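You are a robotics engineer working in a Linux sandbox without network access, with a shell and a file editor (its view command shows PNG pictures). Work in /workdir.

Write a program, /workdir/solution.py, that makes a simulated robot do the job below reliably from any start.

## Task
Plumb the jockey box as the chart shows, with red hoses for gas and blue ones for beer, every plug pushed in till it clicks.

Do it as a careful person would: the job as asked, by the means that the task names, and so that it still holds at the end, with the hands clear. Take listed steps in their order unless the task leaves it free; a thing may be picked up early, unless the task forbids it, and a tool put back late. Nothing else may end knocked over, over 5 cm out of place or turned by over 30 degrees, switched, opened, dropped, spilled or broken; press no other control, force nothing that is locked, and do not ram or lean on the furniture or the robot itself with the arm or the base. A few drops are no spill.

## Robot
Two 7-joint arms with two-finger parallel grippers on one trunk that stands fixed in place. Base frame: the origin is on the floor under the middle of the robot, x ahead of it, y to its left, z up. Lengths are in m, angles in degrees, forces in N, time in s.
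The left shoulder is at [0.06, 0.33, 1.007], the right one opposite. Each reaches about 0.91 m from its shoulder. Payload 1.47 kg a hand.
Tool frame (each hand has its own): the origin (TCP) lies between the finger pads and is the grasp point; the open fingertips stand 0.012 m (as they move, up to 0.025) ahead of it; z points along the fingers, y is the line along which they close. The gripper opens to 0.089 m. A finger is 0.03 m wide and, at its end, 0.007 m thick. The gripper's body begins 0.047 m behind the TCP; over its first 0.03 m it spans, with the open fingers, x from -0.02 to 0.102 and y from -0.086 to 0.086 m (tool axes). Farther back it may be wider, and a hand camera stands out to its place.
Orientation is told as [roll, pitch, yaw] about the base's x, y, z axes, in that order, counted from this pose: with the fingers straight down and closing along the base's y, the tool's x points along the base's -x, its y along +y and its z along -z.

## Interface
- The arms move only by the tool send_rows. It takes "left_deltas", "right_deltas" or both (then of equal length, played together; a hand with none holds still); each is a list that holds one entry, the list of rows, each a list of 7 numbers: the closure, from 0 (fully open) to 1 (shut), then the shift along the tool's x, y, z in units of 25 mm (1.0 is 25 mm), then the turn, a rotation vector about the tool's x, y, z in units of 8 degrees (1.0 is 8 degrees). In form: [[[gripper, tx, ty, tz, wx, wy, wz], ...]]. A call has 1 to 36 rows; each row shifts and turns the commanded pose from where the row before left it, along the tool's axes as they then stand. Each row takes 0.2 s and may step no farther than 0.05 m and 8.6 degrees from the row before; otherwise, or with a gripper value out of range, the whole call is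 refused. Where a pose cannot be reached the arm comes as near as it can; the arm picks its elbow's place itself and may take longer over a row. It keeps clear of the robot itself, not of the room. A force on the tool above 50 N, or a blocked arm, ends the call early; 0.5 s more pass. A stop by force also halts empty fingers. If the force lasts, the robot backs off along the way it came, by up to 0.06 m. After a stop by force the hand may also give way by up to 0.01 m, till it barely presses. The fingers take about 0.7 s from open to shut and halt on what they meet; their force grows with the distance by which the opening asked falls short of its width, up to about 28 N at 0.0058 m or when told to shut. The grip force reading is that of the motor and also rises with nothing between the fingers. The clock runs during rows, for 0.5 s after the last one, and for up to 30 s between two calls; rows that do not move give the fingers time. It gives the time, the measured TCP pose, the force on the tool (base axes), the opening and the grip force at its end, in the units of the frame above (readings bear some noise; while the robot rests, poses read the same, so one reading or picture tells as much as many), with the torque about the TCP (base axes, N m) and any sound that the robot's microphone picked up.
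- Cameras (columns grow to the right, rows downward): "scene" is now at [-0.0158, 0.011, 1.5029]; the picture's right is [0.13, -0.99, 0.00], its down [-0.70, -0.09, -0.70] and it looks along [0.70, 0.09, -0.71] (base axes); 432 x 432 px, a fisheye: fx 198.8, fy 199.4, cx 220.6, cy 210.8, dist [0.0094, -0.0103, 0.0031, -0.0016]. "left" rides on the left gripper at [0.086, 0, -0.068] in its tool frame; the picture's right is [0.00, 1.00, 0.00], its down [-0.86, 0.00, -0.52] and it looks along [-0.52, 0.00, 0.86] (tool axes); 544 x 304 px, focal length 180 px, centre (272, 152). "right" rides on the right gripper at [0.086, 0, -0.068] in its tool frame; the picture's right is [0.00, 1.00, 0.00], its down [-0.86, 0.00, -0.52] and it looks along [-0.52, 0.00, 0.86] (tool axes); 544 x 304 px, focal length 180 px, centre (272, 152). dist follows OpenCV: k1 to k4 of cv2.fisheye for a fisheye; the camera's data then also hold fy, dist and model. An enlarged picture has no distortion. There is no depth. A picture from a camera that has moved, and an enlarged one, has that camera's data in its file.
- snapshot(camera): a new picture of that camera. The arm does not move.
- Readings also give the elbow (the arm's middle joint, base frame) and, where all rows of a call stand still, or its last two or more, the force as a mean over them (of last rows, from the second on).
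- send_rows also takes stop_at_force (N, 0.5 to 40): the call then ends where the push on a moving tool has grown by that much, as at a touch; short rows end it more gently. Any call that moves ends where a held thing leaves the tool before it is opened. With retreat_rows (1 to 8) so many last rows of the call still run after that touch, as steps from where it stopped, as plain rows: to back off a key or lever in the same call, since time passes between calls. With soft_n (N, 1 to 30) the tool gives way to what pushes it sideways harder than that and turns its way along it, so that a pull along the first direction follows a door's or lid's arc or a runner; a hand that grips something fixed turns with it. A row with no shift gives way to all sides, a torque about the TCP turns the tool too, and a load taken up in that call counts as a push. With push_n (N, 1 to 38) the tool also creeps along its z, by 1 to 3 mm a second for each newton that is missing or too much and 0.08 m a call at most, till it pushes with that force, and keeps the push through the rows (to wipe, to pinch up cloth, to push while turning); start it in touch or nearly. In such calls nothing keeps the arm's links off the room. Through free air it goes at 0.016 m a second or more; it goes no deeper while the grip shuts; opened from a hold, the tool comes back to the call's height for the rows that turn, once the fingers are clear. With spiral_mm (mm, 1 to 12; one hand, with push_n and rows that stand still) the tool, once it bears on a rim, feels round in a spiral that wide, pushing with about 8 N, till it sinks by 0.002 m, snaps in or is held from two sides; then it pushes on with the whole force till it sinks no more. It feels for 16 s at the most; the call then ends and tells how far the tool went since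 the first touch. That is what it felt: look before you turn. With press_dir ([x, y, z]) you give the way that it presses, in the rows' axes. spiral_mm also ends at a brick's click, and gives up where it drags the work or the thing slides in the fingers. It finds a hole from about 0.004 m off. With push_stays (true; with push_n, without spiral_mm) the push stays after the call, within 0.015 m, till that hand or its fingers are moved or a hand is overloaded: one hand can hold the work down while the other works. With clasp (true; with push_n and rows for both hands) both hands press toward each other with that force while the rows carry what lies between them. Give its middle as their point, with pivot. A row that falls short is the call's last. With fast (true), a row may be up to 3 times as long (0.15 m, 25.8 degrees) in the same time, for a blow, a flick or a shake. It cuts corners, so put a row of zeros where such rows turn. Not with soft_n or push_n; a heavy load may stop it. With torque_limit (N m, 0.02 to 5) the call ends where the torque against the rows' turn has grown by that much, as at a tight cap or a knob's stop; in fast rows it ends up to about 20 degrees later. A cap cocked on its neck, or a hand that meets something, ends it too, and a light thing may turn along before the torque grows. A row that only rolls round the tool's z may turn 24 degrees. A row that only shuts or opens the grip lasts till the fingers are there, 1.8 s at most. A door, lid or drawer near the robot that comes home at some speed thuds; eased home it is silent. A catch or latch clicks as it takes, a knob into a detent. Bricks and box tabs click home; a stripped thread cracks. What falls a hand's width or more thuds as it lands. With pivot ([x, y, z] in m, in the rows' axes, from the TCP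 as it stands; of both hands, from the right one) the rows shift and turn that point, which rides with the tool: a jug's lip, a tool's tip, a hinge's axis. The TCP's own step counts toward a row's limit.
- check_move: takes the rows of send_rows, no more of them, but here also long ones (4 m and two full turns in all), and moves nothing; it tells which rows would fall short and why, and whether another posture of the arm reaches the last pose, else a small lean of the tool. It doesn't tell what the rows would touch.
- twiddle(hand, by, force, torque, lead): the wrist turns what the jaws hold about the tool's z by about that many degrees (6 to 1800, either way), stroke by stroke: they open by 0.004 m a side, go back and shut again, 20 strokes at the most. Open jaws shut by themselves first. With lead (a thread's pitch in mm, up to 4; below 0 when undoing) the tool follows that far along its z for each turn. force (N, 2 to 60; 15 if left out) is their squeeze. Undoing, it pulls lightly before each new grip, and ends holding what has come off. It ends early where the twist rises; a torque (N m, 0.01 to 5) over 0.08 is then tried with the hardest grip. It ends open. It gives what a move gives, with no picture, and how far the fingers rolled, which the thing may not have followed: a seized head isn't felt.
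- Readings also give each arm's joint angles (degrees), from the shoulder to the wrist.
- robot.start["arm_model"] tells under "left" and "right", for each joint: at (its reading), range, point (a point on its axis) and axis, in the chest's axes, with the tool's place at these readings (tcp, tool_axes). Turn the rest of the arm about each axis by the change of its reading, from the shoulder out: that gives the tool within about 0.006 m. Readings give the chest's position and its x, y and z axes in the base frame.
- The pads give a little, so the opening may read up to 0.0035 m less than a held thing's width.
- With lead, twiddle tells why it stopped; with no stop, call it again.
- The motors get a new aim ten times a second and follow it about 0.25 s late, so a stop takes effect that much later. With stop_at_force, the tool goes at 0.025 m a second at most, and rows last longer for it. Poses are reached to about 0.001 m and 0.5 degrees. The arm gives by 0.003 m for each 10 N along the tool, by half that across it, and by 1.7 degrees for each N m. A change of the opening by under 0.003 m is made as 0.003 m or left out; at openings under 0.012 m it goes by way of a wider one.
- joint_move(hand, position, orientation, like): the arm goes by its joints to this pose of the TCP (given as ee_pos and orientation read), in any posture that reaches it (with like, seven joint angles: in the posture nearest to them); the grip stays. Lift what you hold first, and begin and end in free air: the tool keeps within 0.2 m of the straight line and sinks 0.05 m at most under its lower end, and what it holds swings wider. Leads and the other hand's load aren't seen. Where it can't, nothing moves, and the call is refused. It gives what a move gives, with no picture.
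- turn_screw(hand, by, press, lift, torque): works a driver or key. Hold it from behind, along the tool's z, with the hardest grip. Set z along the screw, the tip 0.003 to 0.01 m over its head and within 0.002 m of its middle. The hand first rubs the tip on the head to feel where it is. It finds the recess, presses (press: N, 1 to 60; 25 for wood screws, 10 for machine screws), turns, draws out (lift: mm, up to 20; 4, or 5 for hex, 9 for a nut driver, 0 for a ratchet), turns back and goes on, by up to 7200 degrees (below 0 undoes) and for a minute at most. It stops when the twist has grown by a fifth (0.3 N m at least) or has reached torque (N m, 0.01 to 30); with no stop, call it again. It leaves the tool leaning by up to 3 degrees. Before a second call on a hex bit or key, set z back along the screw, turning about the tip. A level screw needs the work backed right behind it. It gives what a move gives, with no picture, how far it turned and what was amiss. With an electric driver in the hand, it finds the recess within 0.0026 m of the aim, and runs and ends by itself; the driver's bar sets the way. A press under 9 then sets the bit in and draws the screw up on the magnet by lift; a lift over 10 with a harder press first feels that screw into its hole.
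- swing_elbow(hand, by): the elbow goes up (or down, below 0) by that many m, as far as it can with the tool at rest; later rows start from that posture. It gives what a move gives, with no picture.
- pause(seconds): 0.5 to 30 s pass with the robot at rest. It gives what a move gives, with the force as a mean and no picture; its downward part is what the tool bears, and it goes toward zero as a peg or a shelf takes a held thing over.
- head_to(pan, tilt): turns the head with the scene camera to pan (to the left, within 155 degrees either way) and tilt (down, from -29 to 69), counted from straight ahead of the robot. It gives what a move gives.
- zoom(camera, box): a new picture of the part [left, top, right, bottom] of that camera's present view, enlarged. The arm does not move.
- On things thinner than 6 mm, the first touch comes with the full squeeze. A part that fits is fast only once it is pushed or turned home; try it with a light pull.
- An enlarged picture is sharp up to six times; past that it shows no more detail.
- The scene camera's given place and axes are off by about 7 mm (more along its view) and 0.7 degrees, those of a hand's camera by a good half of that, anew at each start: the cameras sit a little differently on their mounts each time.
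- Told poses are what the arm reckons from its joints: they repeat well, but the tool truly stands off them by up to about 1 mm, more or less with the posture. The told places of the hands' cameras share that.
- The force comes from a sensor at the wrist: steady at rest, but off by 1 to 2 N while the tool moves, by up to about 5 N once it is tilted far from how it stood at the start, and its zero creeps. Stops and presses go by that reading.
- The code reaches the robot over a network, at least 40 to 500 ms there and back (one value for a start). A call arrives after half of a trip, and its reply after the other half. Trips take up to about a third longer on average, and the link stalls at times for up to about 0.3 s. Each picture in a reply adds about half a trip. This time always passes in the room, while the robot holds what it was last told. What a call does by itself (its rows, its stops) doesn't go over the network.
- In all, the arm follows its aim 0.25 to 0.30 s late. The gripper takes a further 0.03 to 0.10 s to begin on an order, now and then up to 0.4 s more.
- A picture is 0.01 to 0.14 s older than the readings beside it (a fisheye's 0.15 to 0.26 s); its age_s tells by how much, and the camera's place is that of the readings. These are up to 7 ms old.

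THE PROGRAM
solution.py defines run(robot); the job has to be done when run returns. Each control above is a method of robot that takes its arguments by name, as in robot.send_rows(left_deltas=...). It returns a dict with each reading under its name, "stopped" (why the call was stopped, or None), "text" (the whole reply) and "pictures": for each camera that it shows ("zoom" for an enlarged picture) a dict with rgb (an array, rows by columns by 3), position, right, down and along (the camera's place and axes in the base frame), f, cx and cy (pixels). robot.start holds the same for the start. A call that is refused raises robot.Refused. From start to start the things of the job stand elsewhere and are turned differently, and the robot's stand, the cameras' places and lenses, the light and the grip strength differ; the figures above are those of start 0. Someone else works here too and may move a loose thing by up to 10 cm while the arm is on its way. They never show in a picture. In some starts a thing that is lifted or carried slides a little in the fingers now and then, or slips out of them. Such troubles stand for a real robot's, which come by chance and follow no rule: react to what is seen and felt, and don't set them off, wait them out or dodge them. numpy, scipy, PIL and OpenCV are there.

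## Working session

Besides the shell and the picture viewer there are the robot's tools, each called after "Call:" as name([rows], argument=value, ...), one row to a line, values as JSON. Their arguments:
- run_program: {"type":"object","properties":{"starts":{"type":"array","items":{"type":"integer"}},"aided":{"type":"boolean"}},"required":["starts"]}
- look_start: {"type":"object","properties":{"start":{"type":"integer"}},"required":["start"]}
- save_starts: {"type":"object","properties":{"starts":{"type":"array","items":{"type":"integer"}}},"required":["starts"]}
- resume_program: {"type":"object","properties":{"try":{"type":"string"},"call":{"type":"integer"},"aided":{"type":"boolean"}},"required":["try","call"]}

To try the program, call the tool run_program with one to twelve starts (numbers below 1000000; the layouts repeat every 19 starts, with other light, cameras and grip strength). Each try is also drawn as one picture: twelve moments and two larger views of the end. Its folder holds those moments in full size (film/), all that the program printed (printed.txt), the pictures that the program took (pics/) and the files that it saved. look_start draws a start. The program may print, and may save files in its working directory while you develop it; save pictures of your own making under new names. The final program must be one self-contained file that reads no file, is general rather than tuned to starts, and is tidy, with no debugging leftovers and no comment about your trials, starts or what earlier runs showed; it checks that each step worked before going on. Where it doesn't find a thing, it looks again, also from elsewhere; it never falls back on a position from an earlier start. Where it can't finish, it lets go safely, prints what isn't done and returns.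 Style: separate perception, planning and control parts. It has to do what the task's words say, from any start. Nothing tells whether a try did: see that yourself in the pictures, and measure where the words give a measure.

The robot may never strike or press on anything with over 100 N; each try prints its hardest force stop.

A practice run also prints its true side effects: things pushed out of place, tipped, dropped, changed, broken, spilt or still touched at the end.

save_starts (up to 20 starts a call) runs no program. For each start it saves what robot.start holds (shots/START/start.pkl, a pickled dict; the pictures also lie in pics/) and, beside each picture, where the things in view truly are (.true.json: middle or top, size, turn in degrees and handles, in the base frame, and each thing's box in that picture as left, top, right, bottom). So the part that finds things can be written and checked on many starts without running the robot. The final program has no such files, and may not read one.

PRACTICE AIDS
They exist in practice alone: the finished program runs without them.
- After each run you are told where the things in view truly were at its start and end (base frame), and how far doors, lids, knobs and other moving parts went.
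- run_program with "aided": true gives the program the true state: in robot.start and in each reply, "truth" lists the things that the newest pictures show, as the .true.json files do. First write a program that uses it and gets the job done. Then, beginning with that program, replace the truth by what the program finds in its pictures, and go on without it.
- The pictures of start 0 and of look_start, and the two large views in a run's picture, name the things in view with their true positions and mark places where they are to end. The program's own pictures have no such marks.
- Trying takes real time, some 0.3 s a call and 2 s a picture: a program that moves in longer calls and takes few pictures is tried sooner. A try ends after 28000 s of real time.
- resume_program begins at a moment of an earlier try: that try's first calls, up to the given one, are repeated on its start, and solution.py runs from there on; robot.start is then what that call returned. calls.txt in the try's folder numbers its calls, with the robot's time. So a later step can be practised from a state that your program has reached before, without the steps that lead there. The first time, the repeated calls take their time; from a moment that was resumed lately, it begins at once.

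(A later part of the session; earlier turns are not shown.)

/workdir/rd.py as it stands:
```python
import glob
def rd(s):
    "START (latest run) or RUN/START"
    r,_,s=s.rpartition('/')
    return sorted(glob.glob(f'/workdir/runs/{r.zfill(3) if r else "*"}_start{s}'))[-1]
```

Call:
run_program(starts=[253,254,255,256,257,258,259,260,261,262,263,264])

```text
start 253: the program ran to its end; ended at 1858 s after 735 calls; force stops 0; side effects: none; picture: runs/040_start253/film.png
truly, at the start (base frame, m): blue hose middle [0.57, -0.147, 0.744]; blue hose plug middle [0.561, 0.199, 0.748], turned -171.0 degrees; blue hose plug middle [0.582, -0.493, 0.748], turned 8.0 degrees; red hose middle [0.434, 0.03, 0.744]; red hose plug middle [0.397, 0.373, 0.748], turned 166.0 degrees; red hose plug middle [0.449, -0.313, 0.748], turned 137.0 degrees; blue hose middle [0.488, -0.118, 0.746]; blue hose plug middle [0.509, 0.227, 0.749], turned -95.0 degrees; blue hose plug middle [0.468, -0.463, 0.748], turned 44.0 degrees; red hose middle [0.517, 0.05, 0.744]; red hose plug middle [0.47, 0.392, 0.748], turned -160.0 degrees; red hose plug middle [0.562, -0.293, 0.748], turned -164.0 degrees
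truly, at the end (base frame, m): blue hose middle [0.558, 0.147, 0.838]; blue hose plug middle [0.66, 0.302, 0.917], turned -59.0 degrees; blue hose plug middle [0.614, -0.058, 0.8], turned 142.0 degrees; red hose middle [0.506, 0.313, 0.852]; red hose plug middle [0.661, 0.355, 0.917], turned -60.0 degrees; red hose plug middle [0.591, 0.188, 0.792], turned -129.0 degrees; blue hose middle [0.522, -0.256, 0.864]; blue hose plug middle [0.615, -0.128, 0.8], turned -88.0 degrees; blue hose plug middle [0.665, -0.35, 0.917], turned -120.0 degrees; red hose middle [0.575, -0.096, 0.834]; red hose plug middle [0.593, 0.124, 0.792], turned -18.0 degrees; red hose plug middle [0.665, -0.298, 0.917], turned -120.0 degrees
the hose could not be lifted; trying again
the plug has slipped in the fingers; trying again
All four hoses are plugged in, each plug with a click.

start 254: the program ran to its end; ended at 1127 s after 469 calls; force stops 0; side effects: none; picture: runs/040_start254/film.png
truly, at the start (base frame, m): blue hose middle [0.435, -0.003, 0.744]; blue hose plug middle [0.401, 0.342, 0.748], turned 173.0 degrees; blue hose plug middle [0.467, -0.346, 0.748], turned -174.0 degrees; red hose middle [0.475, 0.15, 0.744]; red hose plug middle [0.47, 0.495, 0.748], turned 166.0 degrees; red hose plug middle [0.483, -0.196, 0.748], turned 157.0 degrees; blue hose middle [0.508, 0.038, 0.744]; blue hose plug middle [0.498, 0.384, 0.748], turned -180.0 degrees; blue hose plug middle [0.515, -0.306, 0.748], turned 178.0 degrees; red hose middle [0.542, 0.129, 0.744]; red hose plug middle [0.542, 0.474, 0.748], turned 178.0 degrees; red hose plug middle [0.543, -0.217, 0.748], turned 178.0 degrees
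truly, at the end (base frame, m): blue hose middle [0.52, -0.198, 0.862]; blue hose plug middle [0.619, -0.075, 0.8], turned -42.0 degrees; blue hose plug middle [0.657, -0.293, 0.917], turned -121.0 degrees; red hose middle [0.513, 0.369, 0.856]; red hose plug middle [0.658, 0.409, 0.917], turned -60.0 degrees; red hose plug middle [0.623, 0.242, 0.792], turned -97.0 degrees; blue hose middle [0.571, 0.194, 0.833]; blue hose plug middle [0.655, 0.357, 0.917], turned -60.0 degrees; blue hose plug middle [0.617, -0.005, 0.8], turned -129.0 degrees; red hose middle [0.56, -0.024, 0.864]; red hose plug middle [0.615, 0.178, 0.792], turned -15.0 degrees; red hose plug middle [0.659, -0.241, 0.917], turned -120.0 degrees
All four hoses are plugged in, each plug with a click.

start 255: the program ran to its end; ended at 1515 s after 629 calls; force stops 0; side effects: none; picture: runs/040_start255/film.png
truly, at the start (base frame, m): blue hose middle [0.269, -0.063, 0.744]; blue hose plug middle [0.249, 0.283, 0.748], turned -179.0 degrees; blue hose plug middle [0.287, -0.407, 0.748], turned 179.0 degrees; red hose middle [0.343, 0.139, 0.748]; red hose plug middle [0.355, 0.476, 0.748], turned 167.0 degrees; red hose plug middle [0.363, -0.201, 0.749], turned -92.0 degrees; blue hose middle [0.367, -0.083, 0.744]; blue hose plug middle [0.372, 0.261, 0.748], turned -178.0 degrees; blue hose plug middle [0.359, -0.426, 0.748], turned -159.0 degrees; red hose middle [0.395, -0.01, 0.744]; red hose plug middle [0.39, 0.335, 0.748], turned 178.0 degrees; red hose plug middle [0.399, -0.356, 0.748], turned 179.0 degrees; twin gas regulator middle [0.551, 0.149, 0.873], turned -90.0 degrees; small cider keg middle [0.535, -0.317, 0.823], turned -93.0 degrees;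 small stout keg middle [0.521, 0.338, 0.823], turned -72.0 degrees; jockey box middle [0.687, -0.085, 0.874], turned -91.0 degrees
truly, at the end (base frame, m): blue hose middle [0.4, -0.237, 0.862]; blue hose plug middle [0.504, -0.115, 0.8], turned -28.0 degrees; blue hose plug middle [0.533, -0.343, 0.917], turned -120.0 degrees; red hose middle [0.363, 0.307, 0.853]; red hose plug middle [0.514, 0.362, 0.917], turned -60.0 degrees; red hose plug middle [0.46, 0.181, 0.792], turned -156.0 degrees; blue hose middle [0.427, 0.15, 0.836]; blue hose plug middle [0.53, 0.313, 0.917], turned -60.0 degrees; blue hose plug middle [0.505, -0.045, 0.8], turned -131.0 degrees; red hose middle [0.462, -0.095, 0.839]; red hose plug middle [0.46, 0.117, 0.792], turned -35.0 degrees; red hose plug middle [0.536, -0.291, 0.917], turned -120.0 degrees
All four hoses are plugged in, each plug with a click.

start 256: the program ran to its end; ended at 1438 s after 565 calls; force stops 0; side effects: none; picture: runs/040_start256/film.png
truly, at the start (base frame, m): blue hose middle [0.262, -0.126, 0.744]; blue hose plug middle [0.283, 0.219, 0.748], turned 175.0 degrees; blue hose plug middle [0.24, -0.47, 0.748], turned 173.0 degrees; red hose middle [0.325, 0.025, 0.744]; red hose plug middle [0.318, 0.371, 0.748], turned 179.0 degrees; red hose plug middle [0.332, -0.32, 0.748], turned 179.0 degrees; blue hose middle [0.379, -0.092, 0.744]; blue hose plug middle [0.358, 0.253, 0.748], turned -166.0 degrees; blue hose plug middle [0.4, -0.436, 0.748], turned -155.0 degrees; red hose middle [0.431, 0.028, 0.744]; red hose plug middle [0.411, 0.368, 0.748], turned 179.0 degrees; red hose plug middle [0.46, -0.312, 0.748], turned 128.0 degrees; twin gas regulator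 middle [0.604, 0.111, 0.873], turned -88.0 degrees; jockey box middle [0.656, -0.139, 0.874], turned -94.0 degrees; small cider keg middle [0.528, -0.375, 0.823], turned -93.0 degrees; small stout keg middle [0.543, 0.289, 0.823], turned -85.0 degrees
truly, at the end (base frame, m): blue hose middle [0.386, -0.288, 0.861]; blue hose plug middle [0.471, -0.161, 0.8], turned -13.0 degrees; blue hose plug middle [0.526, -0.4, 0.917], turned -120.0 degrees; red hose middle [0.394, 0.252, 0.862]; red hose plug middle [0.541, 0.314, 0.917], turned -60.0 degrees; red hose plug middle [0.512, 0.14, 0.792], turned -164.0 degrees; blue hose middle [0.433, 0.108, 0.836]; blue hose plug middle [0.545, 0.263, 0.917], turned -60.0 degrees; blue hose plug middle [0.476, -0.091, 0.8], turned 174.0 degrees; red hose middle [0.446, -0.133, 0.859]; red hose plug middle [0.515, 0.076, 0.792], turned -26.0 degrees; red hose plug middle [0.529, -0.349, 0.917], turned -120.0 degrees
All four hoses are plugged in, each plug with a click.

start 257: the program ran to its end; ended at 1674 s after 717 calls; force stops 0; side effects: none; picture: runs/040_start257/film.png
truly, at the start (base frame, m): blue hose middle [0.28, -0.073, 0.744]; blue hose plug middle [0.272, 0.273, 0.748], turned 173.0 degrees; blue hose plug middle [0.286, -0.418, 0.748], turned 150.0 degrees; red hose middle [0.359, 0.052, 0.744]; red hose plug middle [0.388, 0.396, 0.748], turned 159.0 degrees; red hose plug middle [0.321, -0.291, 0.748], turned 60.0 degrees; blue hose middle [0.36, -0.239, 0.748]; blue hose plug middle [0.397, 0.071, 0.749], turned -120.0 degrees; blue hose plug middle [0.402, -0.566, 0.748], turned -14.0 degrees; red hose middle [0.399, 0.004, 0.748]; red hose plug middle [0.437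, 0.345, 0.748], turned 159.0 degrees; red hose plug middle [0.301, -0.322, 0.75], turned -106.0 degrees; twin gas regulator middle [0.578, 0.046, 0.873], turned -93.0 degrees; small stout keg middle [0.512, 0.222, 0.823], turned -92.0 degrees
truly, at the end (base frame, m): blue hose middle [0.376, -0.347, 0.863]; blue hose plug middle [0.484, -0.23, 0.8], turned -25.0 degrees; blue hose plug middle [0.507, -0.452, 0.917], turned -120.0 degrees; red hose middle [0.372, 0.2, 0.855]; red hose plug middle [0.513, 0.248, 0.917], turned -60.0 degrees; red hose plug middle [0.489, 0.082, 0.792], turned -149.0 degrees; blue hose middle [0.438, 0.043, 0.841]; blue hose plug middle [0.511, 0.196, 0.917], turned -60.0 degrees; blue hose plug middle [0.488, -0.16, 0.8], turned -160.0 degrees; red hose middle [0.442, -0.194, 0.833]; red hose plug middle [0.486, 0.018, 0.792], turned -31.0 degrees; red hose plug middle [0.507, -0.4, 0.917], turned -120.0 degrees
the hose could not be lifted; trying again
All four hoses are plugged in, each plug with a click.

start 258: the program ran to its end; ended at 1776 s after 750 calls; force stops 0; side effects: none; picture: runs/040_start258/film.png
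truly, at the start (base frame, m): blue hose middle [0.295, -0.036, 0.744]; blue hose plug middle [0.287, 0.31, 0.748], turned 165.0 degrees; blue hose plug middle [0.309, -0.382, 0.748], turned 154.0 degrees; red hose middle [0.353, 0.048, 0.746]; red hose plug middle [0.339, 0.385, 0.748], turned 160.0 degrees; red hose plug middle [0.317, -0.282, 0.748], turned 48.0 degrees; blue hose middle [0.333, -0.136, 0.748]; blue hose plug middle [0.358, 0.198, 0.748], turned 145.0 degrees; blue hose plug middle [0.353, -0.475, 0.748], turned 2.0 degrees; red hose middle [0.404, 0.047, 0.744]; red hose plug middle [0.419, 0.392, 0.748], turned 175.0 degrees; red hose plug middle [0.389, -0.299, 0.748], turned 173.0 degrees; twin gas regulator middle [0.578, 0.152, 0.873], turned -90.0 degrees; small cider keg middle [0.53, -0.325, 0.823], turned -83.0 degrees; jockey box middle [0.673, -0.087, 0.874], turned -94.0 degrees; small stout keg middle [0.534, 0.341, 0.823], turned -74.0 degrees
truly, at the end (base frame, m): blue hose middle [0.396, -0.237, 0.862]; blue hose plug middle [0.489, -0.11, 0.8], turned -81.0 degrees; blue hose plug middle [0.533, -0.35, 0.917], turned -120.0 degrees; red hose middle [0.382, 0.31, 0.853]; red hose plug middle [0.528, 0.366, 0.917], turned -60.0 degrees; red hose plug middle [0.488, 0.184, 0.792], turned -98.0 degrees; blue hose middle [0.455, 0.154, 0.847]; blue hose plug middle [0.541, 0.316, 0.917], turned 121.0 degrees; blue hose plug middle [0.493, -0.04, 0.8], turned 45.0 degrees; red hose middle [0.453, -0.094, 0.841]; red hose plug middle [0.488, 0.12, 0.792], turned -41.0 degrees; red hose plug middle [0.527, -0.299, 0.917], turned -120.0 degrees
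All four hoses are plugged in, each plug with a click.

start 259: the program ran to its end; ended at 1592 s after 612 calls; force stops 0; side effects: none; picture: runs/040_start259/film.png
truly, at the start (base frame, m): blue hose middle [0.417, 0.048, 0.746]; blue hose plug middle [0.437, 0.394, 0.748], turned -124.0 degrees; blue hose plug middle [0.392, -0.297, 0.748], turned -172.0 degrees; red hose middle [0.423, 0.016, 0.744]; red hose plug middle [0.38, 0.357, 0.748], turned -163.0 degrees; red hose plug middle [0.464, -0.325, 0.748], turned -167.0 degrees; blue hose middle [0.502, 0.105, 0.744]; blue hose plug middle [0.503, 0.451, 0.748], turned 178.0 degrees; blue hose plug middle [0.5, -0.24, 0.748], turned 175.0 degrees; red hose middle [0.617, 0.197, 0.744]; red hose plug middle [0.657, 0.534, 0.748], turned 93.0 degrees; red hose plug middle [0.589, -0.143, 0.748], turned 173.0 degrees
truly, at the end (base frame, m): blue hose middle [0.537, -0.185, 0.862]; blue hose plug middle [0.651, -0.069, 0.8], turned -63.0 degrees; blue hose plug middle [0.662, -0.299, 0.917], turned -120.0 degrees; red hose middle [0.513, 0.351, 0.861]; red hose plug middle [0.653, 0.41, 0.917], turned -60.0 degrees; red hose plug middle [0.637, 0.232, 0.792], turned -95.0 degrees; blue hose middle [0.579, 0.197, 0.837]; blue hose plug middle [0.657, 0.359, 0.917], turned -60.0 degrees; blue hose plug middle [0.654, 0.001, 0.8], turned -133.0 degrees; red hose middle [0.604, -0.042, 0.837]; red hose plug middle [0.634, 0.168, 0.792], turned -51.0 degrees; red hose plug middle [0.663, -0.247, 0.917], turned -121.0 degrees
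All four hoses are plugged in, each plug with a click.

start 260: the program ran to its end; ended at 1421 s after 552 calls; force stops 0; side effects: none; picture: runs/040_start260/film.png
truly, at the start (base frame, m): blue hose middle [0.288, -0.192, 0.744]; blue hose plug middle [0.265, 0.153, 0.748], turned -178.0 degrees; blue hose plug middle [0.308, -0.537, 0.748], turned -180.0 degrees; red hose middle [0.334, 0.018, 0.744]; red hose plug middle [0.329, 0.364, 0.748], turned 174.0 degrees; red hose plug middle [0.34, -0.328, 0.748], turned 142.0 degrees; blue hose middle [0.383, -0.17, 0.744]; blue hose plug middle [0.36, 0.175, 0.748], turned 52.0 degrees; blue hose plug middle [0.391, -0.513, 0.748], turned 127.0 degrees; red hose middle [0.413, -0.13, 0.746]; red hose plug middle [0.401, 0.208, 0.748], turned -156.0 degrees; red hose plug middle [0.339, -0.464, 0.748], turned 170.0 degrees; twin gas regulator middle [0.576, 0.053, 0.873], turned -83.0 degrees; small stout keg middle [0.515, 0.23, 0.823], turned -90.0 degrees; plumbing chart middle [0.76, 0.23, 0.943], turned -91.0 degrees; small cider keg middle [0.515, -0.425, 0.823], turned -90.0 degrees
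truly, at the end (base frame, m): blue hose middle [0.388, -0.331, 0.862]; blue hose plug middle [0.496, -0.211, 0.8], turned -73.0 degrees; blue hose plug middle [0.515, -0.451, 0.917], turned -121.0 degrees; red hose middle [0.451, -0.201, 0.847]; red hose plug middle [0.49, 0.011, 0.792], turned -47.0 degrees; red hose plug middle [0.515, -0.399, 0.917], turned -121.0 degrees; blue hose middle [0.423, 0.058, 0.844]; blue hose plug middle [0.515, 0.204, 0.917], turned -60.0 degrees; blue hose plug middle [0.5, -0.141, 0.8], turned 93.0 degrees; red hose middle [0.372, 0.19, 0.853]; red hose plug middle [0.515, 0.256, 0.917], turned -60.0 degrees; red hose plug middle [0.483, 0.074, 0.792], turned -88.0 degrees
All four hoses are plugged in, each plug with a click.

start 261: the program ran to its end; ended at 1658 s after 664 calls; force stops 0; side effects: none; picture: runs/040_start261/film.png
truly, at the start (base frame, m): blue hose middle [0.334, -0.092, 0.744]; blue hose plug middle [0.314, 0.254, 0.748], turned -179.0 degrees; blue hose plug middle [0.35, -0.437, 0.748], turned 179.0 degrees; red hose middle [0.371, 0.06, 0.744]; red hose plug middle [0.369, 0.405, 0.748], turned 178.0 degrees; red hose plug middle [0.373, -0.286, 0.748], turned 178.0 degrees; blue hose middle [0.531, -0.109, 0.744]; blue hose plug middle [0.494, 0.235, 0.748], turned 177.0 degrees; blue hose plug middle [0.565, -0.452, 0.748], turned 9.0 degrees; red hose middle [0.469, 0.061, 0.744]; red hose plug middle [0.485, 0.406, 0.748], turned 175.0 degrees; red hose plug middle [0.454, -0.284, 0.748], turned 175.0 degrees; small cider keg middle [0.577, -0.266, 0.829], turned -92.0 degrees; twin gas regulator middle [0.614, 0.211, 0.873], turned -89.0 degrees; jockey box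 middle [0.711, -0.03, 0.874], turned -87.0 degrees
truly, at the end (base frame, m): blue hose middle [0.489, 0.196, 0.836]; blue hose plug middle [0.593, 0.355, 0.917], turned -60.0 degrees; blue hose plug middle [0.527, -0.005, 0.8], turned -143.0 degrees; red hose middle [0.435, 0.365, 0.851]; red hose plug middle [0.589, 0.407, 0.917], turned -60.0 degrees; red hose plug middle [0.523, 0.241, 0.792], turned -121.0 degrees; blue hose middle [0.432, -0.2, 0.862]; blue hose plug middle [0.531, -0.075, 0.8], turned -15.0 degrees; blue hose plug middle [0.57, -0.292, 0.917], turned -120.0 degrees; red hose middle [0.503, -0.043, 0.834]; red hose plug middle [0.525, 0.177, 0.792], turned -50.0 degrees; red hose plug middle [0.572, -0.24, 0.917], turned -120.0 degrees
All four hoses are plugged in, each plug with a click.

start 262: the program ran to its end; ended at 1627 s after 636 calls; force stops 0; side effects: none; picture: runs/040_start262/film.png
truly, at the start (base frame, m): blue hose middle [0.326, -0.138, 0.745]; blue hose plug middle [0.295, 0.207, 0.748], turned 158.0 degrees; blue hose plug middle [0.368, -0.481, 0.749], turned -28.0 degrees; red hose middle [0.376, -0.032, 0.746]; red hose plug middle [0.359, 0.311, 0.748], turned -168.0 degrees; red hose plug middle [0.393, -0.375, 0.748], turned -3.0 degrees; blue hose middle [0.373, -0.239, 0.744]; blue hose plug middle [0.423, 0.1, 0.748], turned 158.0 degrees; blue hose plug middle [0.329, -0.579, 0.748], turned 175.0 degrees; red hose middle [0.467, 0.022, 0.744]; red hose plug middle [0.482, 0.367, 0.748], turned 175.0 degrees; red hose plug middle [0.453, -0.324, 0.748], turned 175.0 degrees; twin gas regulator middle [0.608, 0.056, 0.873], turned -91.0 degrees
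truly, at the end (base frame, m): blue hose middle [0.438, 0.044, 0.852]; blue hose plug middle [0.574, 0.2, 0.917], turned -30.0 degrees; blue hose plug middle [0.502, -0.146, 0.8], turned -71.0 degrees; red hose middle [0.469, -0.179, 0.859]; red hose plug middle [0.517, 0.025, 0.792], turned -42.0 degrees; red hose plug middle [0.58, -0.385, 0.917], turned -120.0 degrees; blue hose middle [0.432, -0.348, 0.86]; blue hose plug middle [0.503, -0.216, 0.8], turned -57.0 degrees; blue hose plug middle [0.585, -0.437, 0.917], turned -121.0 degrees; red hose middle [0.425, 0.219, 0.813]; red hose plug middle [0.575, 0.253, 0.917], turned -60.0 degrees; red hose plug middle [0.518, 0.089, 0.792], turned -120.0 degrees
All four hoses are plugged in, each plug with a click.

start 263: the program ran to its end; ended at 1316 s after 520 calls; force stops 0; side effects: none; picture: runs/040_start263/film.png
truly, at the start (base frame, m): blue hose middle [0.407, 0.032, 0.746]; blue hose plug middle [0.405, 0.359, 0.748], turned -36.0 degrees; blue hose plug middle [0.45, -0.297, 0.748], turned 81.0 degrees; red hose middle [0.446, 0.095, 0.744]; red hose plug middle [0.491, 0.436, 0.748], turned 165.0 degrees; red hose plug middle [0.392, -0.244, 0.748], turned -176.0 degrees; blue hose middle [0.489, -0.053, 0.744]; blue hose plug middle [0.489, 0.293, 0.748], turned 178.0 degrees; blue hose plug middle [0.487, -0.398, 0.748], turned 176.0 degrees; red hose middle [0.537, 0.053, 0.744]; red hose plug middle [0.54, 0.398, 0.748], turned 177.0 degrees; red hose plug middle [0.534, -0.293, 0.748], turned 177.0 degrees
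truly, at the end (base frame, m): blue hose middle [0.54, -0.209, 0.862]; blue hose plug middle [0.627, -0.079, 0.8], turned -25.0 degrees; blue hose plug middle [0.682, -0.308, 0.917], turned -120.0 degrees; red hose middle [0.514, 0.348, 0.855]; red hose plug middle [0.665, 0.405, 0.917], turned -59.0 degrees; red hose plug middle [0.616, 0.229, 0.792], turned -87.0 degrees; blue hose middle [0.568, 0.184, 0.833]; blue hose plug middle [0.665, 0.354, 0.917], turned -60.0 degrees; blue hose plug middle [0.625, -0.009, 0.8], turned -160.0 degrees; red hose middle [0.595, -0.056, 0.838]; red hose plug middle [0.621, 0.165, 0.792], turned -27.0 degrees; red hose plug middle [0.666, -0.258, 0.917], turned -120.0 degrees
All four hoses are plugged in, each plug with a click.

start 264: the program ran to its end; ended at 1324 s after 526 calls; force stops 0; side effects: none; picture: runs/040_start264/film.png
truly, at the start (base frame, m): blue hose middle [0.305, -0.047, 0.744]; blue hose plug middle [0.314, 0.299, 0.748], turned 177.0 degrees; blue hose plug middle [0.295, -0.392, 0.748], turned 175.0 degrees; red hose middle [0.395, 0.162, 0.746]; red hose plug middle [0.375, 0.501, 0.748], turned -18.0 degrees; red hose plug middle [0.448, -0.177, 0.748], turned 160.0 degrees; blue hose middle [0.374, 0.022, 0.744]; blue hose plug middle [0.4, 0.364, 0.748], turned -175.0 degrees; blue hose plug middle [0.368, -0.323, 0.748], turned -146.0 degrees; red hose middle [0.454, 0.052, 0.744]; red hose plug middle [0.444, 0.397, 0.748], turned 179.0 degrees; red hose plug middle [0.464, -0.294, 0.748], turned 179.0 degrees; twin gas regulator middle [0.634, 0.195, 0.873], turned -99.0 degrees; small stout keg middle [0.574, 0.373, 0.823], turned -92.0 degrees
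truly, at the end (base frame, m): blue hose middle [0.433, -0.194, 0.862]; blue hose plug middle [0.538, -0.076, 0.8], turned -48.0 degrees; blue hose plug middle [0.565, -0.3, 0.917], turned -120.0 degrees; red hose middle [0.475, -0.025, 0.863]; red hose plug middle [0.54, 0.177, 0.792], turned -36.0 degrees; red hose plug middle [0.565, -0.249, 0.917], turned -120.0 degrees; blue hose middle [0.501, 0.194, 0.836]; blue hose plug middle [0.574, 0.347, 0.917], turned -60.0 degrees; blue hose plug middle [0.539, -0.006, 0.8], turned -152.0 degrees; red hose middle [0.436, 0.365, 0.857]; red hose plug middle [0.576, 0.399, 0.917], turned -60.0 degrees; red hose plug middle [0.55, 0.24, 0.792], turned -102.0 degrees
All four hoses are plugged in, each plug with a click.
```

```bash
cd /workdir && grep -h "^   box\|^   regulator" runs/040*/log.txt | cut -c1-40 | sort | uniq -c | head -30; grep "follow" runs/040*/log.txt | cut -c1-150 | awk -F: '{print $1 $2}' | uniq | head -50; python sm.py 253 257 258 259 261 262
```

```text
      1    box ('stout', 'cider') [[486.9, -91.4
      1    box ('stout', 'cider') [[495.4, -162.
      1    box ('stout', 'cider') [[504.5, -41.0
      1    box ('stout', 'cider') [[510.1, -142.
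      1    box ('stout', 'cider') [[514.1, -145.
      1    box ('stout', 'cider') [[515.5, -44.8
      1    box ('stout', 'cider') [[535.6, -3.5,
      1    box ('stout', 'cider') [[549.6, -7.2,
      1    box ('stout', 'cider') [[624.7, -58.8
      1    box ('stout', 'cider') [[627.2, -4.7,
      1    box ('stout', 'cider') [[635.6, -9.6,
      1    box ('stout', 'cider') [[664.8, -0.3,
      1    regulator ('stout', 'cider') [[470.3,
      1    regulator ('stout', 'cider') [[493.1,
      1    regulator ('stout', 'cider') [[498.0,
      1    regulator ('stout', 'cider') [[498.9,
      1    regulator ('stout', 'cider') [[522.6,
      1    regulator ('stout', 'cider') [[529.2,
      1    regulator ('stout', 'cider') [[531.4,
      1    regulator ('stout', 'cider') [[560.2,
      1    regulator ('stout', 'cider') [[602.6,
      1    regulator ('stout', 'cider') [[627.4,
      1    regulator ('stout', 'cider') [[633.3,
      1    regulator ('stout', 'cider') [[646.6,
runs/040_start253/log.txt   follow keg [[2.2, 0.1], [1.9, 0.2]]
runs/040_start253/log.txt   follow keg [[2.2, 0.2], [1.9, 0.3]]
runs/040_start253/log.txt   follow keg [[2.2, 0.1], [1.9, 0.2]]
runs/040_start259/log.txt   follow keg [[-4.5, 2.5], [-4.5, 2.6]]
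runs/040_start261/log.txt   follow regulator [[2.0, 0.6], [1.2, 0.5]]
runs/040_start261/log.txt   follow keg [[-6.4, -0.3], [-6.3, 0.0]]
runs/040_start261/log.txt   follow regulator [[2.0, 0.6]]
== 040_start253
 S1@67 L b(.56,.19,92,r-24 TIP HI) o27>(.52,.55,93)
 S2@118 L b(.51,.22,89,r-17) o27>(.38,.13,90) & R b(.47,-.45,-93)>(.38,-.55,-90)
 S3@177 L r(.47,.38,98)>(.41,.46,99) & R r(.56,-.28,-85,r24) o27>(.52,-.22,-81)
 S4@237 L b(.51,.54,94)>(.51,.55,93) & R b(.57,-.13,-84,r17) o27>(.54,-.13,-87)
 S5@296 R b(.54,-.13,-87)>box-stout & L b(.51,.54,97)>keg-stout@120 P5+ P5+
 S6@370 R r(.45,-.30,-96 HI)>(.47,-.39,-85)
 S7@404 L r(.41,.45,103)>reg-cider & R r(.51,-.22,-81)>keg-cider@-120 !hose could not be lifted! s18
 S8@454 L r(.41,.45,99)>reg-cider & R r(.51,-.22,-80)>keg-cider@-120 P4+ P6+
 S9@528 R r(.47,-.38,-85)>reg-stout & L r(.40,.29,94)>keg-stout@120 P8+ P5+
 S10@604 L b(.38,.12,94)>box-cider & R b(.38,-.55,-90)>keg-cider@-120 h0.24 [ 0.4 -1.4 -0.6] -6.2 !plug has slipped in fingers! s26
 S11@660 L b(.38,.12,93)>box-cider@-17 & R b(.38,-.55,-89)>keg-cider@-120 P7+ P6+
 S12@736
== 040_start257
 S1@67 L r(.44,.33,268 flip HI)>(.23,.47,274)
 S2@101 R r(.33,-.28,-91)>(.32,-.47,-93)
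 S3@134 L r(.38,.21,91,r-9) o27>(.32,.21,94)
 S4@167 R b(.40,-.56,-83)>(.36,-.55,-87)
 S5@200 R b(.36,-.55,-102)>(.28,-.55,-98)
 S6@233 L r(.23,.46,95 HI)>(.29,.47,92)
 S7@266 NONE L b(.38,.08,60) o23>(.38,.13,86)
 S8@299 NONE L r(.29,.46,92)>(.40,.46,90) & R r(.31,-.21,-80,r-17) o27>(.40,-.22,-90) !hose could not be lifted! s15
 S9@354 R b(.28,-.54,-99)>box-stout & L b(.38,.13,86)>keg-stout@120 P8+ P5+
 S10@432 L r(.32,.21,284 flip)>(.24,.16,270) & R r(.32,-.46,-91)>(.24,-.52,-90)
 S11@488 L r(.29,.46,85)>reg-cider & R r(.32,-.21,-82)>keg-cider@-120 P7+ P4+
 S12@563 L b(.27,.26,91)>box-cider & R b(.28,-.41,-88)>keg-cider@-120 P10+ P5+
 S13@642 R r(.23,-.52,-90)>reg-stout & L r(.24,.15,94)>keg-stout@120 P7+ P5+
 S14@718
== 040_start258
 S1@67 L r(.42,.38,88,r-17) o27>(.41,.47,90)
 S2@105 L r(.34,.38,86)>(.24,.16,93) & R r(.32,-.27,-107,r-17) o27>(.28,-.52,-87)
 S3@164 L b(.29,.30,92)>(.36,.33,82)
 S4@198 L r(.41,.46,90)>reg-cider & R r(.40,-.21,-94)>keg-cider@-120 P5+ P5+
 S5@273 L b(.36,.33,80)>(.42,.57,82)
 S6@306 L r(.25,.24,132)>(.42,.21,75)
 S7@339 R b(.37,-.44,-81)>(.29,-.57,-93)
 S8@373 L r(.42,.21,76)>(.28,.23,94)
 S9@407 L b(.29,.11,101,r-17) o27>(.25,.52,90) & R b(.26,-.56,-108)>(.25,-.16,-90)
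 S10@467 R b(.25,-.16,-91)>box-stout & L b(.25,.51,86)>keg-stout@120 h0.21 [ 0.5 -0.2 0.3] 0.8 P5+ P4+
 S11@541 L r(.28,.23,288 flip)>(.27,.19,270) & R r(.27,-.45,-94)>(.27,-.49,-90)
 S12@598 L b(.42,.56,82)>box-cider & R b(.33,-.10,-91)>keg-cider@-120 P6+ P4+
 S13@673 R r(.27,-.49,-89)>reg-stout & L r(.27,.19,93)>keg-stout@120 P8+ P5+
 S14@751
== 040_start259
 S1@67 R r(.59,-.14,-96,r9 TIP HI) o27>(.48,-.53,-100)
 S2@115 L r(.59,.14,84,r-17) o27>(.55,.58,90) & R r(.47,-.53,-100)>(.55,-.10,-90)
 S3@177 R b(.50,-.23,-89)>box-stout & L b(.50,.44,90)>keg-stout@120 P5+ P5+
 S4@252 L r(.54,.57,95)>reg-cider & R r(.55,-.10,-90)>keg-cider@-120 P5+ P7+
 S5@331 L b(.44,.38,95)>(.42,.25,101) & R b(.39,-.29,-84)>(.56,-.43,-79)
 S6@386 R r(.46,-.32,-83)>reg-stout@17 & L r(.38,.35,98)>keg-stout@120 P7+ P5+
 S7@464 R b(.56,-.43,-78 HI)>(.42,-.49,-89)
 S8@498 L b(.43,.19,273,r17 flip HI) o27>(.41,.25,271)
 S9@538 L b(.41,.24,92)>box-cider & R b(.42,-.43,-84)>keg-cider@-120 P4+ P5+
 S10@613
== 040_start261
 S1@67 L b(.49,.23,97,r-24 TIP HI) o27>(.30,.61,104)
 S2@118 R r(.45,-.27,-93,r24) o27>(.36,-.53,-98)
 S3@156 L b(.30,.61,103)>(.30,.55,90) & R b(.49,-.04,-64,r17) o27>(.30,-.13,-90)
 S4@217 L r(.47,.14,86)>reg-cider & R r(.35,-.52,-98)>keg-cider@-120 P5+ P7+
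 S5@297 L r(.37,.40,91,r17) o27>(.32,.47,96)
 S6@336 R b(.35,-.42,-87 HI)>(.38,-.53,-85)
 S7@370 R b(.38,-.52,-86)>box-stout & L b(.32,.14,98)>keg-stout@120 m0.2 P5+ P6+
 S8@451 L r(.33,.47,98)>(.33,.19,90) & R r(.37,-.20,-86)>(.33,-.49,-90)
 S9@508 L b(.43,.50,50)>box-cider & R b(.29,-.13,-86)>keg-cider@-120 P5+ P5+
 S10@584 R r(.33,-.49,-90)>reg-stout & L r(.33,.18,95)>keg-stout@120 P8+ P7+
 S11@665
== 040_start262
 S1@64 L r(.48,.36,88)>(.32,.28,90) & R r(.45,-.32,-93,r9) o27>(.32,-.40,-90)
 S2@119 L r(.36,.30,94)>(.49,.40,84) & R r(.39,-.37,-91,r-17) o27>(.42,-.28,-96)
 S3@179 L r(.49,.39,89)>reg-cider & R r(.42,-.28,-95)>keg-cider@-120 P5+ P5+
 S4@254 L r(.32,.28,94)>(.38,.37,84)
 S5@287 L b(.30,.20,96)>(.29,.39,95)
 S6@320 L b(.42,.09,80)>(.42,.47,85)
 S7@353 R r(.32,-.31,-88)>reg-stout & L r(.38,.37,84)>keg-stout@120 P7+ P4+
 S8@428 L b(.29,.39,96)>(.32,.10,90) & R b(.39,-.28,-77)>(.32,-.58,-90)
 S9@484 R b(.32,-.58,-89)>box-stout & L b(.32,.10,94)>keg-stout@150 P5+ P6+
 S10@560 L b(.42,.47,86)>box-cider & R b(.36,-.21,-96)>keg-cider@-120 P7+ P5+
 S11@637
```

View /workdir/runs/040_start262/film.png

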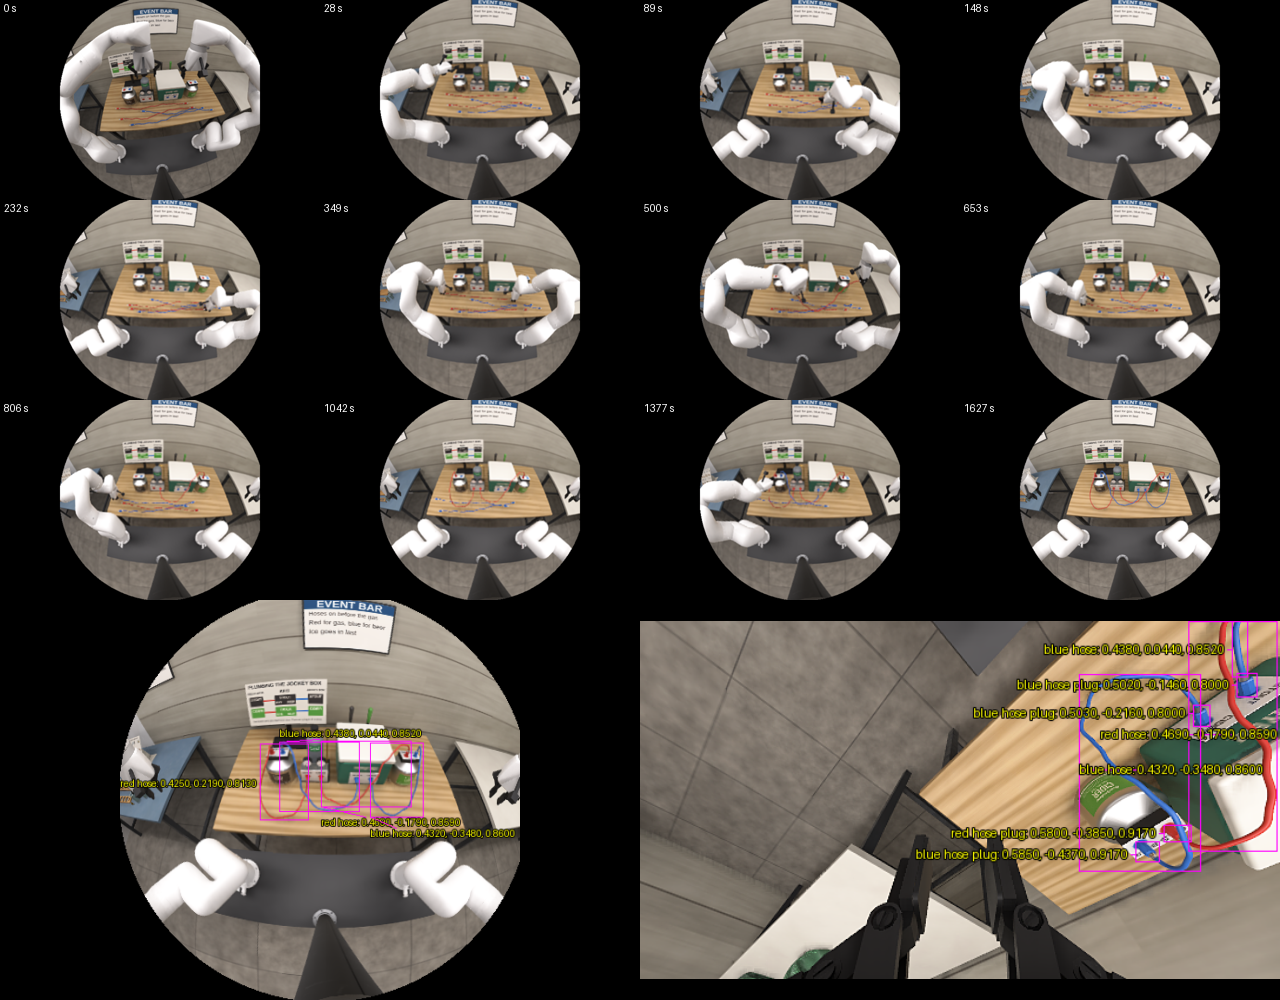

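```bash
cd /workdir && cat src/2_hoses.py
```

```text
# ---- Hoses ---------------------------------------------------------------------------

@dataclass(eq=False)
class Socket:
    fixture: Fixture
    index: int
    filled: bool = False

    @property
    def point(self):
        return self.fixture.points[self.index]

    @property
    def colour(self):
        return self.fixture.colours[self.index]

    @property
    def drink(self):
        return self.fixture.drinks[self.index]

    @property
    def on_keg(self):
        return self.fixture.kind == "keg"

    def at(self, distance):
        return self.point + distance * self.fixture.inward

    def __str__(self):
        return f"the {self.colour} {self.drink} socket of the {self.fixture.kind}"


@dataclass(eq=False)
class Hose:
    """A traced hose; an end is a Plug, a filled Socket or None where it runs out of sight."""
    colour: str
    ends: tuple
    path: np.ndarray

    @property
    def anchor(self):
        return next((end for end in self.ends if isinstance(end, Socket)), None)

    @property
    def free_ends(self):
        return [end for end in self.ends if not isinstance(end, Socket)]

    @property
    def spots(self):
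        """Points all along the hose and its plugs."""
        return np.vstack([self.path] + [end.at(run) for end in self.ends if end for run in np.arange(FERRULE_END, 0.005, 0.003)])

    def other(self, end):
        return self.ends[1] if end is self.ends[0] else self.ends[0]

    def hidden(self, end):
        """How much of the hose lies out of sight at this end."""
        return 0.0 if end else max(HOSE_LENGTH - arc_lengths(self.path)[-1], 0)

    def path_from(self, end):
        return self.path if end is self.ends[0] else self.path[::-1]

    def line(self, end):
        """Points about a centimetre apart from the tip of the plug at this end to the tip of the other."""
        def tip(some):
            path = self.path_from(some)
            beyond = min(self.hidden(some), 0.06) + STEM_END - FERRULE_END
            return some.at(STEM_END) if some else path[0] + beyond * unit(path[0] - path[:10][-1])

        points = np.vstack([tip(end), self.path_from(end)[::5], tip(self.other(end))])
        return points_along(points, np.linspace(0, arc_lengths(points)[-1], LINE_POINTS))


def centre_lines(rgb, level):
    """Points on the middle lines of the tubes in a colour map, with their directions."""
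    shaded = level * rgb.max(-1) / max(np.percentile(rgb.max(-1)[level > 0.5], 70), 1)
    dx, dy, dxx, dxy, dyy = (ndimage.gaussian_filter(shaded, 2.2, order=order)
                             for order in ((0, 1), (1, 0), (0, 2), (1, 1), (2, 0)))
    rows, columns = np.nonzero(level > 0.5)
    dx, dy, dxx, dxy, dyy = (d[rows, columns] for d in (dx, dy, dxx, dxy, dyy))
    along = 0.5 * np.arctan2(2 * dxy, dxx - dyy)
    bulge = np.hypot((dxx - dyy) / 2, dxy) - (dxx + dyy) / 2
    across = np.column_stack([-np.sin(along), np.cos(along)])
    shift = (dx * across[:, 0] + dy * across[:, 1]) / np.maximum(bulge, 1e-6)
    crest = (bulge > 0.015) & (np.abs(shift) < 0.75) & (np.abs(dxx + dyy) < 1.5 * bulge)
    points = (np.column_stack([columns, rows]) + shift[:, None] * across)[crest]
    tree, free, kept = cKDTree(points), np.ones(len(points), bool), []
    for i in np.argsort(-bulge[crest]):
        if free[i]:
            kept.append(i)
            free[tree.query_ball_point(points[i], 2.5)] = False
    return points[kept], along[crest][kept]


class Tracer:
    """Finds the smoothest ways along the hoses of one colour in a top view of 1 mm a pixel."""

    def __init__(self, top, table, colour, covered, ends):
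        self.top, self.table, self.colour, self.ends = top, table, colour, ends
        level = colour_map(top.rgb, colour)
        bodies = np.zeros(level.shape, np.uint8)
        for end in ends:
            line = np.round(top.project([end.at(-0.004), end.at(BODY_END + 0.004)])).astype(int)
            cv2.line(bodies, tuple(line[0]), tuple(line[1]), 1, 19)
        points, angles = centre_lines(top.rgb, level * (1 - bodies))
        self.count = len(points)
        roots = np.array([top.project(end.at(FERRULE_END)) for end in ends])
        outward = np.array([bearing(top.project(end.at(FERRULE_END - 0.01)) - root) for end, root in zip(ends, roots)])
        self.points = np.vstack([points, points, roots, roots])
        angles = np.r_[angles, angles + np.pi, outward, outward + np.pi]
        passable = np.maximum(level, 0.9 * np.maximum(covered, bodies))
        self.links, self.costs = self.link(angles, cv2.dilate(passable, np.ones((2, 2))))
        self.unexplained = np.full(len(self.points), np.inf)

    def link(self, angles, passable):
        """Join points that a hose could run through one after the other; bends and gaps cost."""
        pairs = cKDTree(self.points).query_pairs(190, output_type="ndarray")
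        start, stop = np.vstack([pairs, pairs[:, ::-1]]).T
        chord = self.points[stop] - self.points[start]
        length, direction = np.linalg.norm(chord, axis=1), np.arctan2(chord[:, 1], chord[:, 0])
        first, last = wrap(angles[start] - direction), wrap(angles[stop] - direction)
        good = (length > 5) & (np.abs(first) < 0.7) & (np.abs(last) < 0.7)
        start, stop, chord, length, first, last = (a[good] for a in (start, stop, chord, length, first, last))
        steps = np.linspace(0.03, 0.97, 20)[:, None]
        gap = 1 - sample(passable, self.points[start][:, None] + steps * chord[:, None]).mean(1)
        costs = (40 * (first ** 2 + first * last + last ** 2) / length + 0.3 * gap * length
                 + 0.002 * length + 0.03 * np.maximum(length - 16, 0))
        good = gap * length < 40
        return np.array([start[good], stop[good]]), costs[good]

    def search(self, first, taken):
        """The cost of the best way from an end to each point, and the point before it on that way."""
        size = len(self.points)
        span = np.linalg.norm(np.subtract(*self.points[self.links]), axis=1)
        graph = sparse.csr_matrix((self.costs + 0.05 * span * taken[self.links[1]], self.links), (size, size))
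        return csgraph.dijkstra(graph, indices=2 * self.count + first, return_predecessors=True)

    def way(self, node, before):
        nodes = [node]
        while before[nodes[-1]] >= 0:
            nodes.append(before[nodes[-1]])
        return resampled(self.points[nodes[::-1]], 2)

    def trace(self, first, second, taken):
        """The way from one end to another (or as far as it goes), avoiding points already taken."""
        costs, before = self.search(first, taken)
        if second is None:
            run = np.zeros(len(costs))
            for node in np.argsort(costs)[1:np.isfinite(costs).sum()]:
                run[node] = run[before[node]] + np.linalg.norm(self.points[node] - self.points[before[node]])
            node = int(np.argmax(np.where(run < 1000 * HOSE_LENGTH, 0.05 * run - costs, -np.inf)))
        else:
            node = 2 * self.count + len(self.ends) + second
        return costs[node], self.way(node, before)

    def finished(self, panel, keg):
        """The course of a finished hose; later ways keep off it."""
        costs, before = self.search(self.ends.index(panel), self.unexplained < 3)
        away = np.linalg.norm(self.points - self.top.project(keg.at(-0.07)), axis=1)
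        pixels = self.way(int(np.argmin(costs + 0.12 * away)), before)
        self.unexplained = np.minimum(self.unexplained, cKDTree(pixels).query(self.points)[0])
        return hanging_course(self.top, pixels, panel, keg, self.table)

    def hose(self, first, second, pixels):
        """Lift a way into space: a hose comes down to the table some way from a socket."""
        ends = (self.ends[first], None if second is None else self.ends[second])
        run, heights = arc_lengths(pixels) / 1000, np.full(len(pixels), self.table + HOSE_RADIUS)
        for end, distance in zip(ends, (run, run[-1] - run)):
            if isinstance(end, Socket):
                heights += (end.point[2] - self.table) * (1 + np.cos(np.pi * ramp(distance, 0, 0.16))) / 2
        rays = self.top.ray(pixels)
        return Hose(self.colour, ends, self.top.position + rays * ((heights - self.top.position[2]) / rays[:, 2])[:, None])

    def explain(self, pairs, whole):
        """Trace these pairs of ends; the cost says how badly they explain the picture."""
        distance, total, hoses = self.unexplained, 0.0, []
        for first, second in pairs:
            cost, pixels = self.trace(first, second, distance < 3)
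            hose = self.hose(first, second, pixels)
            excess = arc_lengths(hose.path)[-1] - HOSE_LENGTH
            if second is None:
                total += 6 - 20 * min(excess, 0)
            else:
                spread = 0.008 + 0.008 * sum(isinstance(end, Socket) for end in hose.ends)
                total += 3 * np.log1p((excess / spread) ** 2 / 2) + 30 * abs(excess)
            total += min(cost, 60)
            distance = np.minimum(distance, cKDTree(pixels).query(self.points)[0])
            hoses.append(hose)
        return total + whole * 0.15 * np.sum(distance[:self.count] > 6), hoses

    def unfinished(self, ends, count):
        """The `count` hoses that best join up these ends."""
        results = [self.explain(order, count == 2)
                   for pairs in pairings([self.ends.index(end) for end in ends], count)
                   if not any(second is not None and isinstance(self.ends[first], Socket) and isinstance(self.ends[second], Socket)
                              for first, second in pairs)
                   for order in itertools.permutations(pairs)]
        return min(results, key=lambda result: result[0])[1] if results else []


def hanging_course(top, pixels, panel, keg, table):
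    """The course of a hose that hangs by its weight between two sockets and shows along these pixels."""
    link, floor = 0.025, table + HOSE_RADIUS
    first, last = ([socket.at(FERRULE_END + run) for run in (link, 0)] for socket in (panel, keg))
    seen = resampled(pixels, 20)
    outermost = top.at_height(pixels[min(90, len(pixels) - 1)], floor + 0.08)
    guess = np.array([first[1], outermost, (outermost + keg.at(-0.17)) / 2, keg.at(-0.09), last[1]])
    guess = resampled(guess, arc_lengths(guess)[-1] / (HOSE_LENGTH / link - 0.5))

    def errors(inner):
        nodes = np.vstack([first, inner.reshape(-1, 3), last[::-1]])
        line, heights = top.project(nodes[1:-1]), nodes[:, 2] - floor
        steps, offsets = np.diff(line, axis=0), seen[:, None] - line[:-1]
        share = np.clip(np.sum(offsets * steps, -1) / (np.sum(steps ** 2, -1) + 1e-9), 0, 1)
        misses = np.linalg.norm(offsets - share[..., None] * steps, axis=-1).min(1)
        return np.concatenate([50 * (np.linalg.norm(np.diff(nodes, axis=0), axis=1) - link), 9 * np.diff(nodes, 2, axis=0).ravel(),
                               np.sqrt(link * (np.abs(heights) + 0.01)), 10 * np.minimum(heights, 0), 0.005 * misses])

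    inner = optimize.least_squares(errors, guess[1:-1].ravel(), max_nfev=120).x
    return resampled(np.vstack([first[1], inner.reshape(-1, 3), last[1]]), 0.004)


def pairings(ends, hoses):
    """All ways to share these ends out among at most so many hoses."""
    if not ends:
        yield []
    elif hoses:
        for mate in ends[1:] + [None]:
            for rest in pairings([end for end in ends[1:] if end != mate], hoses - 1):
                yield [(ends[0], mate)] + rest


@dataclass(eq=False)
class Crossing:
    upper: Hose
    lower: Hose
    point: np.ndarray

    @property
    def weight(self):
        """It counts for less if only the very end of the upper hose lies on the lower."""
        tips = self.upper.line(self.upper.ends[0])[[0, -1]]
        return 0.3 + 0.7 * ramp(np.linalg.norm(tips - self.point, axis=1).min(), 0.04, 0.12)


def meeting_points(first, second):
    """The points at which two lines cross; those close together count as one."""
    first, second = resampled(first, 0.002), resampled(second, 0.002)
    distances, nearest = cKDTree(second[:, :2]).query(first[:, :2])
    sides = np.sign(np.cross(np.gradient(second, axis=0)[nearest], first - second[nearest])[:, 2])
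    rows = np.nonzero((sides[:-1] != sides[1:]) & (distances[:-1] < 0.004))[0]
    return list(first[rows[np.diff(rows, prepend=-np.inf) > 12]])


def interruption(top, hose, point):
    """How much a hose's looks change about this point; the upper of two runs on evenly. A plug counts as halfway between."""
    index = np.linalg.norm((hose.path - point)[:, :2], axis=1).argmin()
    if not 1 < index < len(hose.path) - 2:
        return 0.28
    pixels = top.project(hose.path[max(index - 7, 0):index + 8])
    corner = np.maximum(pixels.min(0).astype(int) - 12, 0)
    patch, pixels = top.rgb[corner[1]:corner[1] + 60, corner[0]:corner[0] + 60], pixels - corner
    layers = list(np.log(channels(patch))) + [colour_map(patch, hose.colour)]
    run = np.linspace(-1, 1, len(pixels))[:, None, None]
    across = unit(pixels[-1] - pixels[0])[::-1] * [-1, 1]
    scores = []
    for tilt, bow in itertools.product(np.linspace(-2, 2, 5), repeat=2):
        points = pixels[:, None] + across * (tilt * run + bow * (0.5 - run ** 2) + np.arange(-2.5, 3)[:, None])
        values = np.array([sample(layer, points) for layer in layers])
        scores.append(values[:3].std(1).mean() + 0.2 * (1 - values[3].mean()))
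    return min(scores)


def find_crossings(top, hoses):
    return [Crossing(*sorted(pair, key=lambda hose: interruption(top, hose, point)), point)
            for pair in itertools.combinations(hoses, 2)
            for point in meeting_points(*(hose.line(hose.ends[0])[2:-2] for hose in pair))]


@dataclass
class Survey:
    """Loose plugs, unfinished hoses and their crossings, points on the finished ones and every spot that a hose covers."""
    plugs: list
    hoses: list
    crossings: list
    strands: np.ndarray
    clutter: np.ndarray

    def hose_of(self, end):
        return next((hose for hose in self.hoses if any(end is other for other in hose.ends)), None)


def blank_out(top, points, radius):
    """A mask of the top view that covers what stands at these points."""
    mask = np.zeros(top.rgb.shape[:2], np.uint8)
    for point in points:
        scale = top.f / (top.position[2] - point[2])
        cv2.circle(mask, tuple(np.round(top.project(point)).astype(int)), int(radius * scale), 1, -1)
    return mask


def survey_table(top, bench):
    """Read the loose plugs and the hoses from a top view of the whole table."""
    table, rgb = bench.table, top.rgb.copy()
    rgb[blank_out(top, [socket.point for socket in bench.sockets], RING_RADIUS + 0.003) > 0] = 0
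    rgb[blank_out(top, [socket.at(-0.02) for socket in bench.sockets if socket.filled], 0.012) > 0] = 0
    top = View(rgb, top.position, top.axes, top.f, top.centre)
    masks = {}
    for colour in COLOURS:
        mask = (colour_map(rgb, colour) > 0.5).astype(np.uint8)
        masks[colour] = mask & ~cv2.dilate(cv2.morphologyEx(mask, cv2.MORPH_OPEN, np.ones((40, 40))), np.ones((31, 31)))
        rgb[mask > masks[colour]] = 0
    hidden = blank_out(top, [np.r_[keg.middle[:2], table + rise] for keg in bench.kegs for rise in (0, 0.05, 0.1)], KEG_RADIUS)
    plugs, hoses, strands = [], [], NOTHING
    for colour, other in zip(COLOURS, COLOURS[::-1]):
        panels = [socket for socket in bench.sockets if socket.filled and socket.colour == colour and not socket.on_keg]
        done = [panel for panel in panels if bench.keg_socket(panel).filled]
        loose = [plug for plug in find_plugs(top, table, colour, bench.colour)
                 if plug.score > 0.76 and all(np.linalg.norm(plug.at(BODY_END / 2) - top.at_height(top.project(socket.at(-0.02)), table)) > 0.025
                                              for socket in bench.sockets if socket.filled)][:4 - len(panels) - len(done)]
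        if not panels + loose:
            continue
        tracer = Tracer(top, table, colour, np.maximum(hidden, cv2.dilate(masks[other], np.ones((5, 5)))), panels + loose)
        strands = np.vstack([strands] + [tracer.finished(panel, bench.keg_socket(panel)) for panel in done])
        hoses += tracer.unfinished([end for end in tracer.ends if end not in done], 2 - len(done))
        plugs += loose
    spots = np.argwhere((masks["red"] | masks["blue"])[::2, ::2])[:, ::-1] * 2
    spots = spots[cKDTree(top.project(strands)).query(spots)[0] > 11]
    return Survey(plugs, hoses, find_crossings(top, hoses), strands, np.vstack([top.at_height(spots, table + HOSE_RADIUS), strands]))
```

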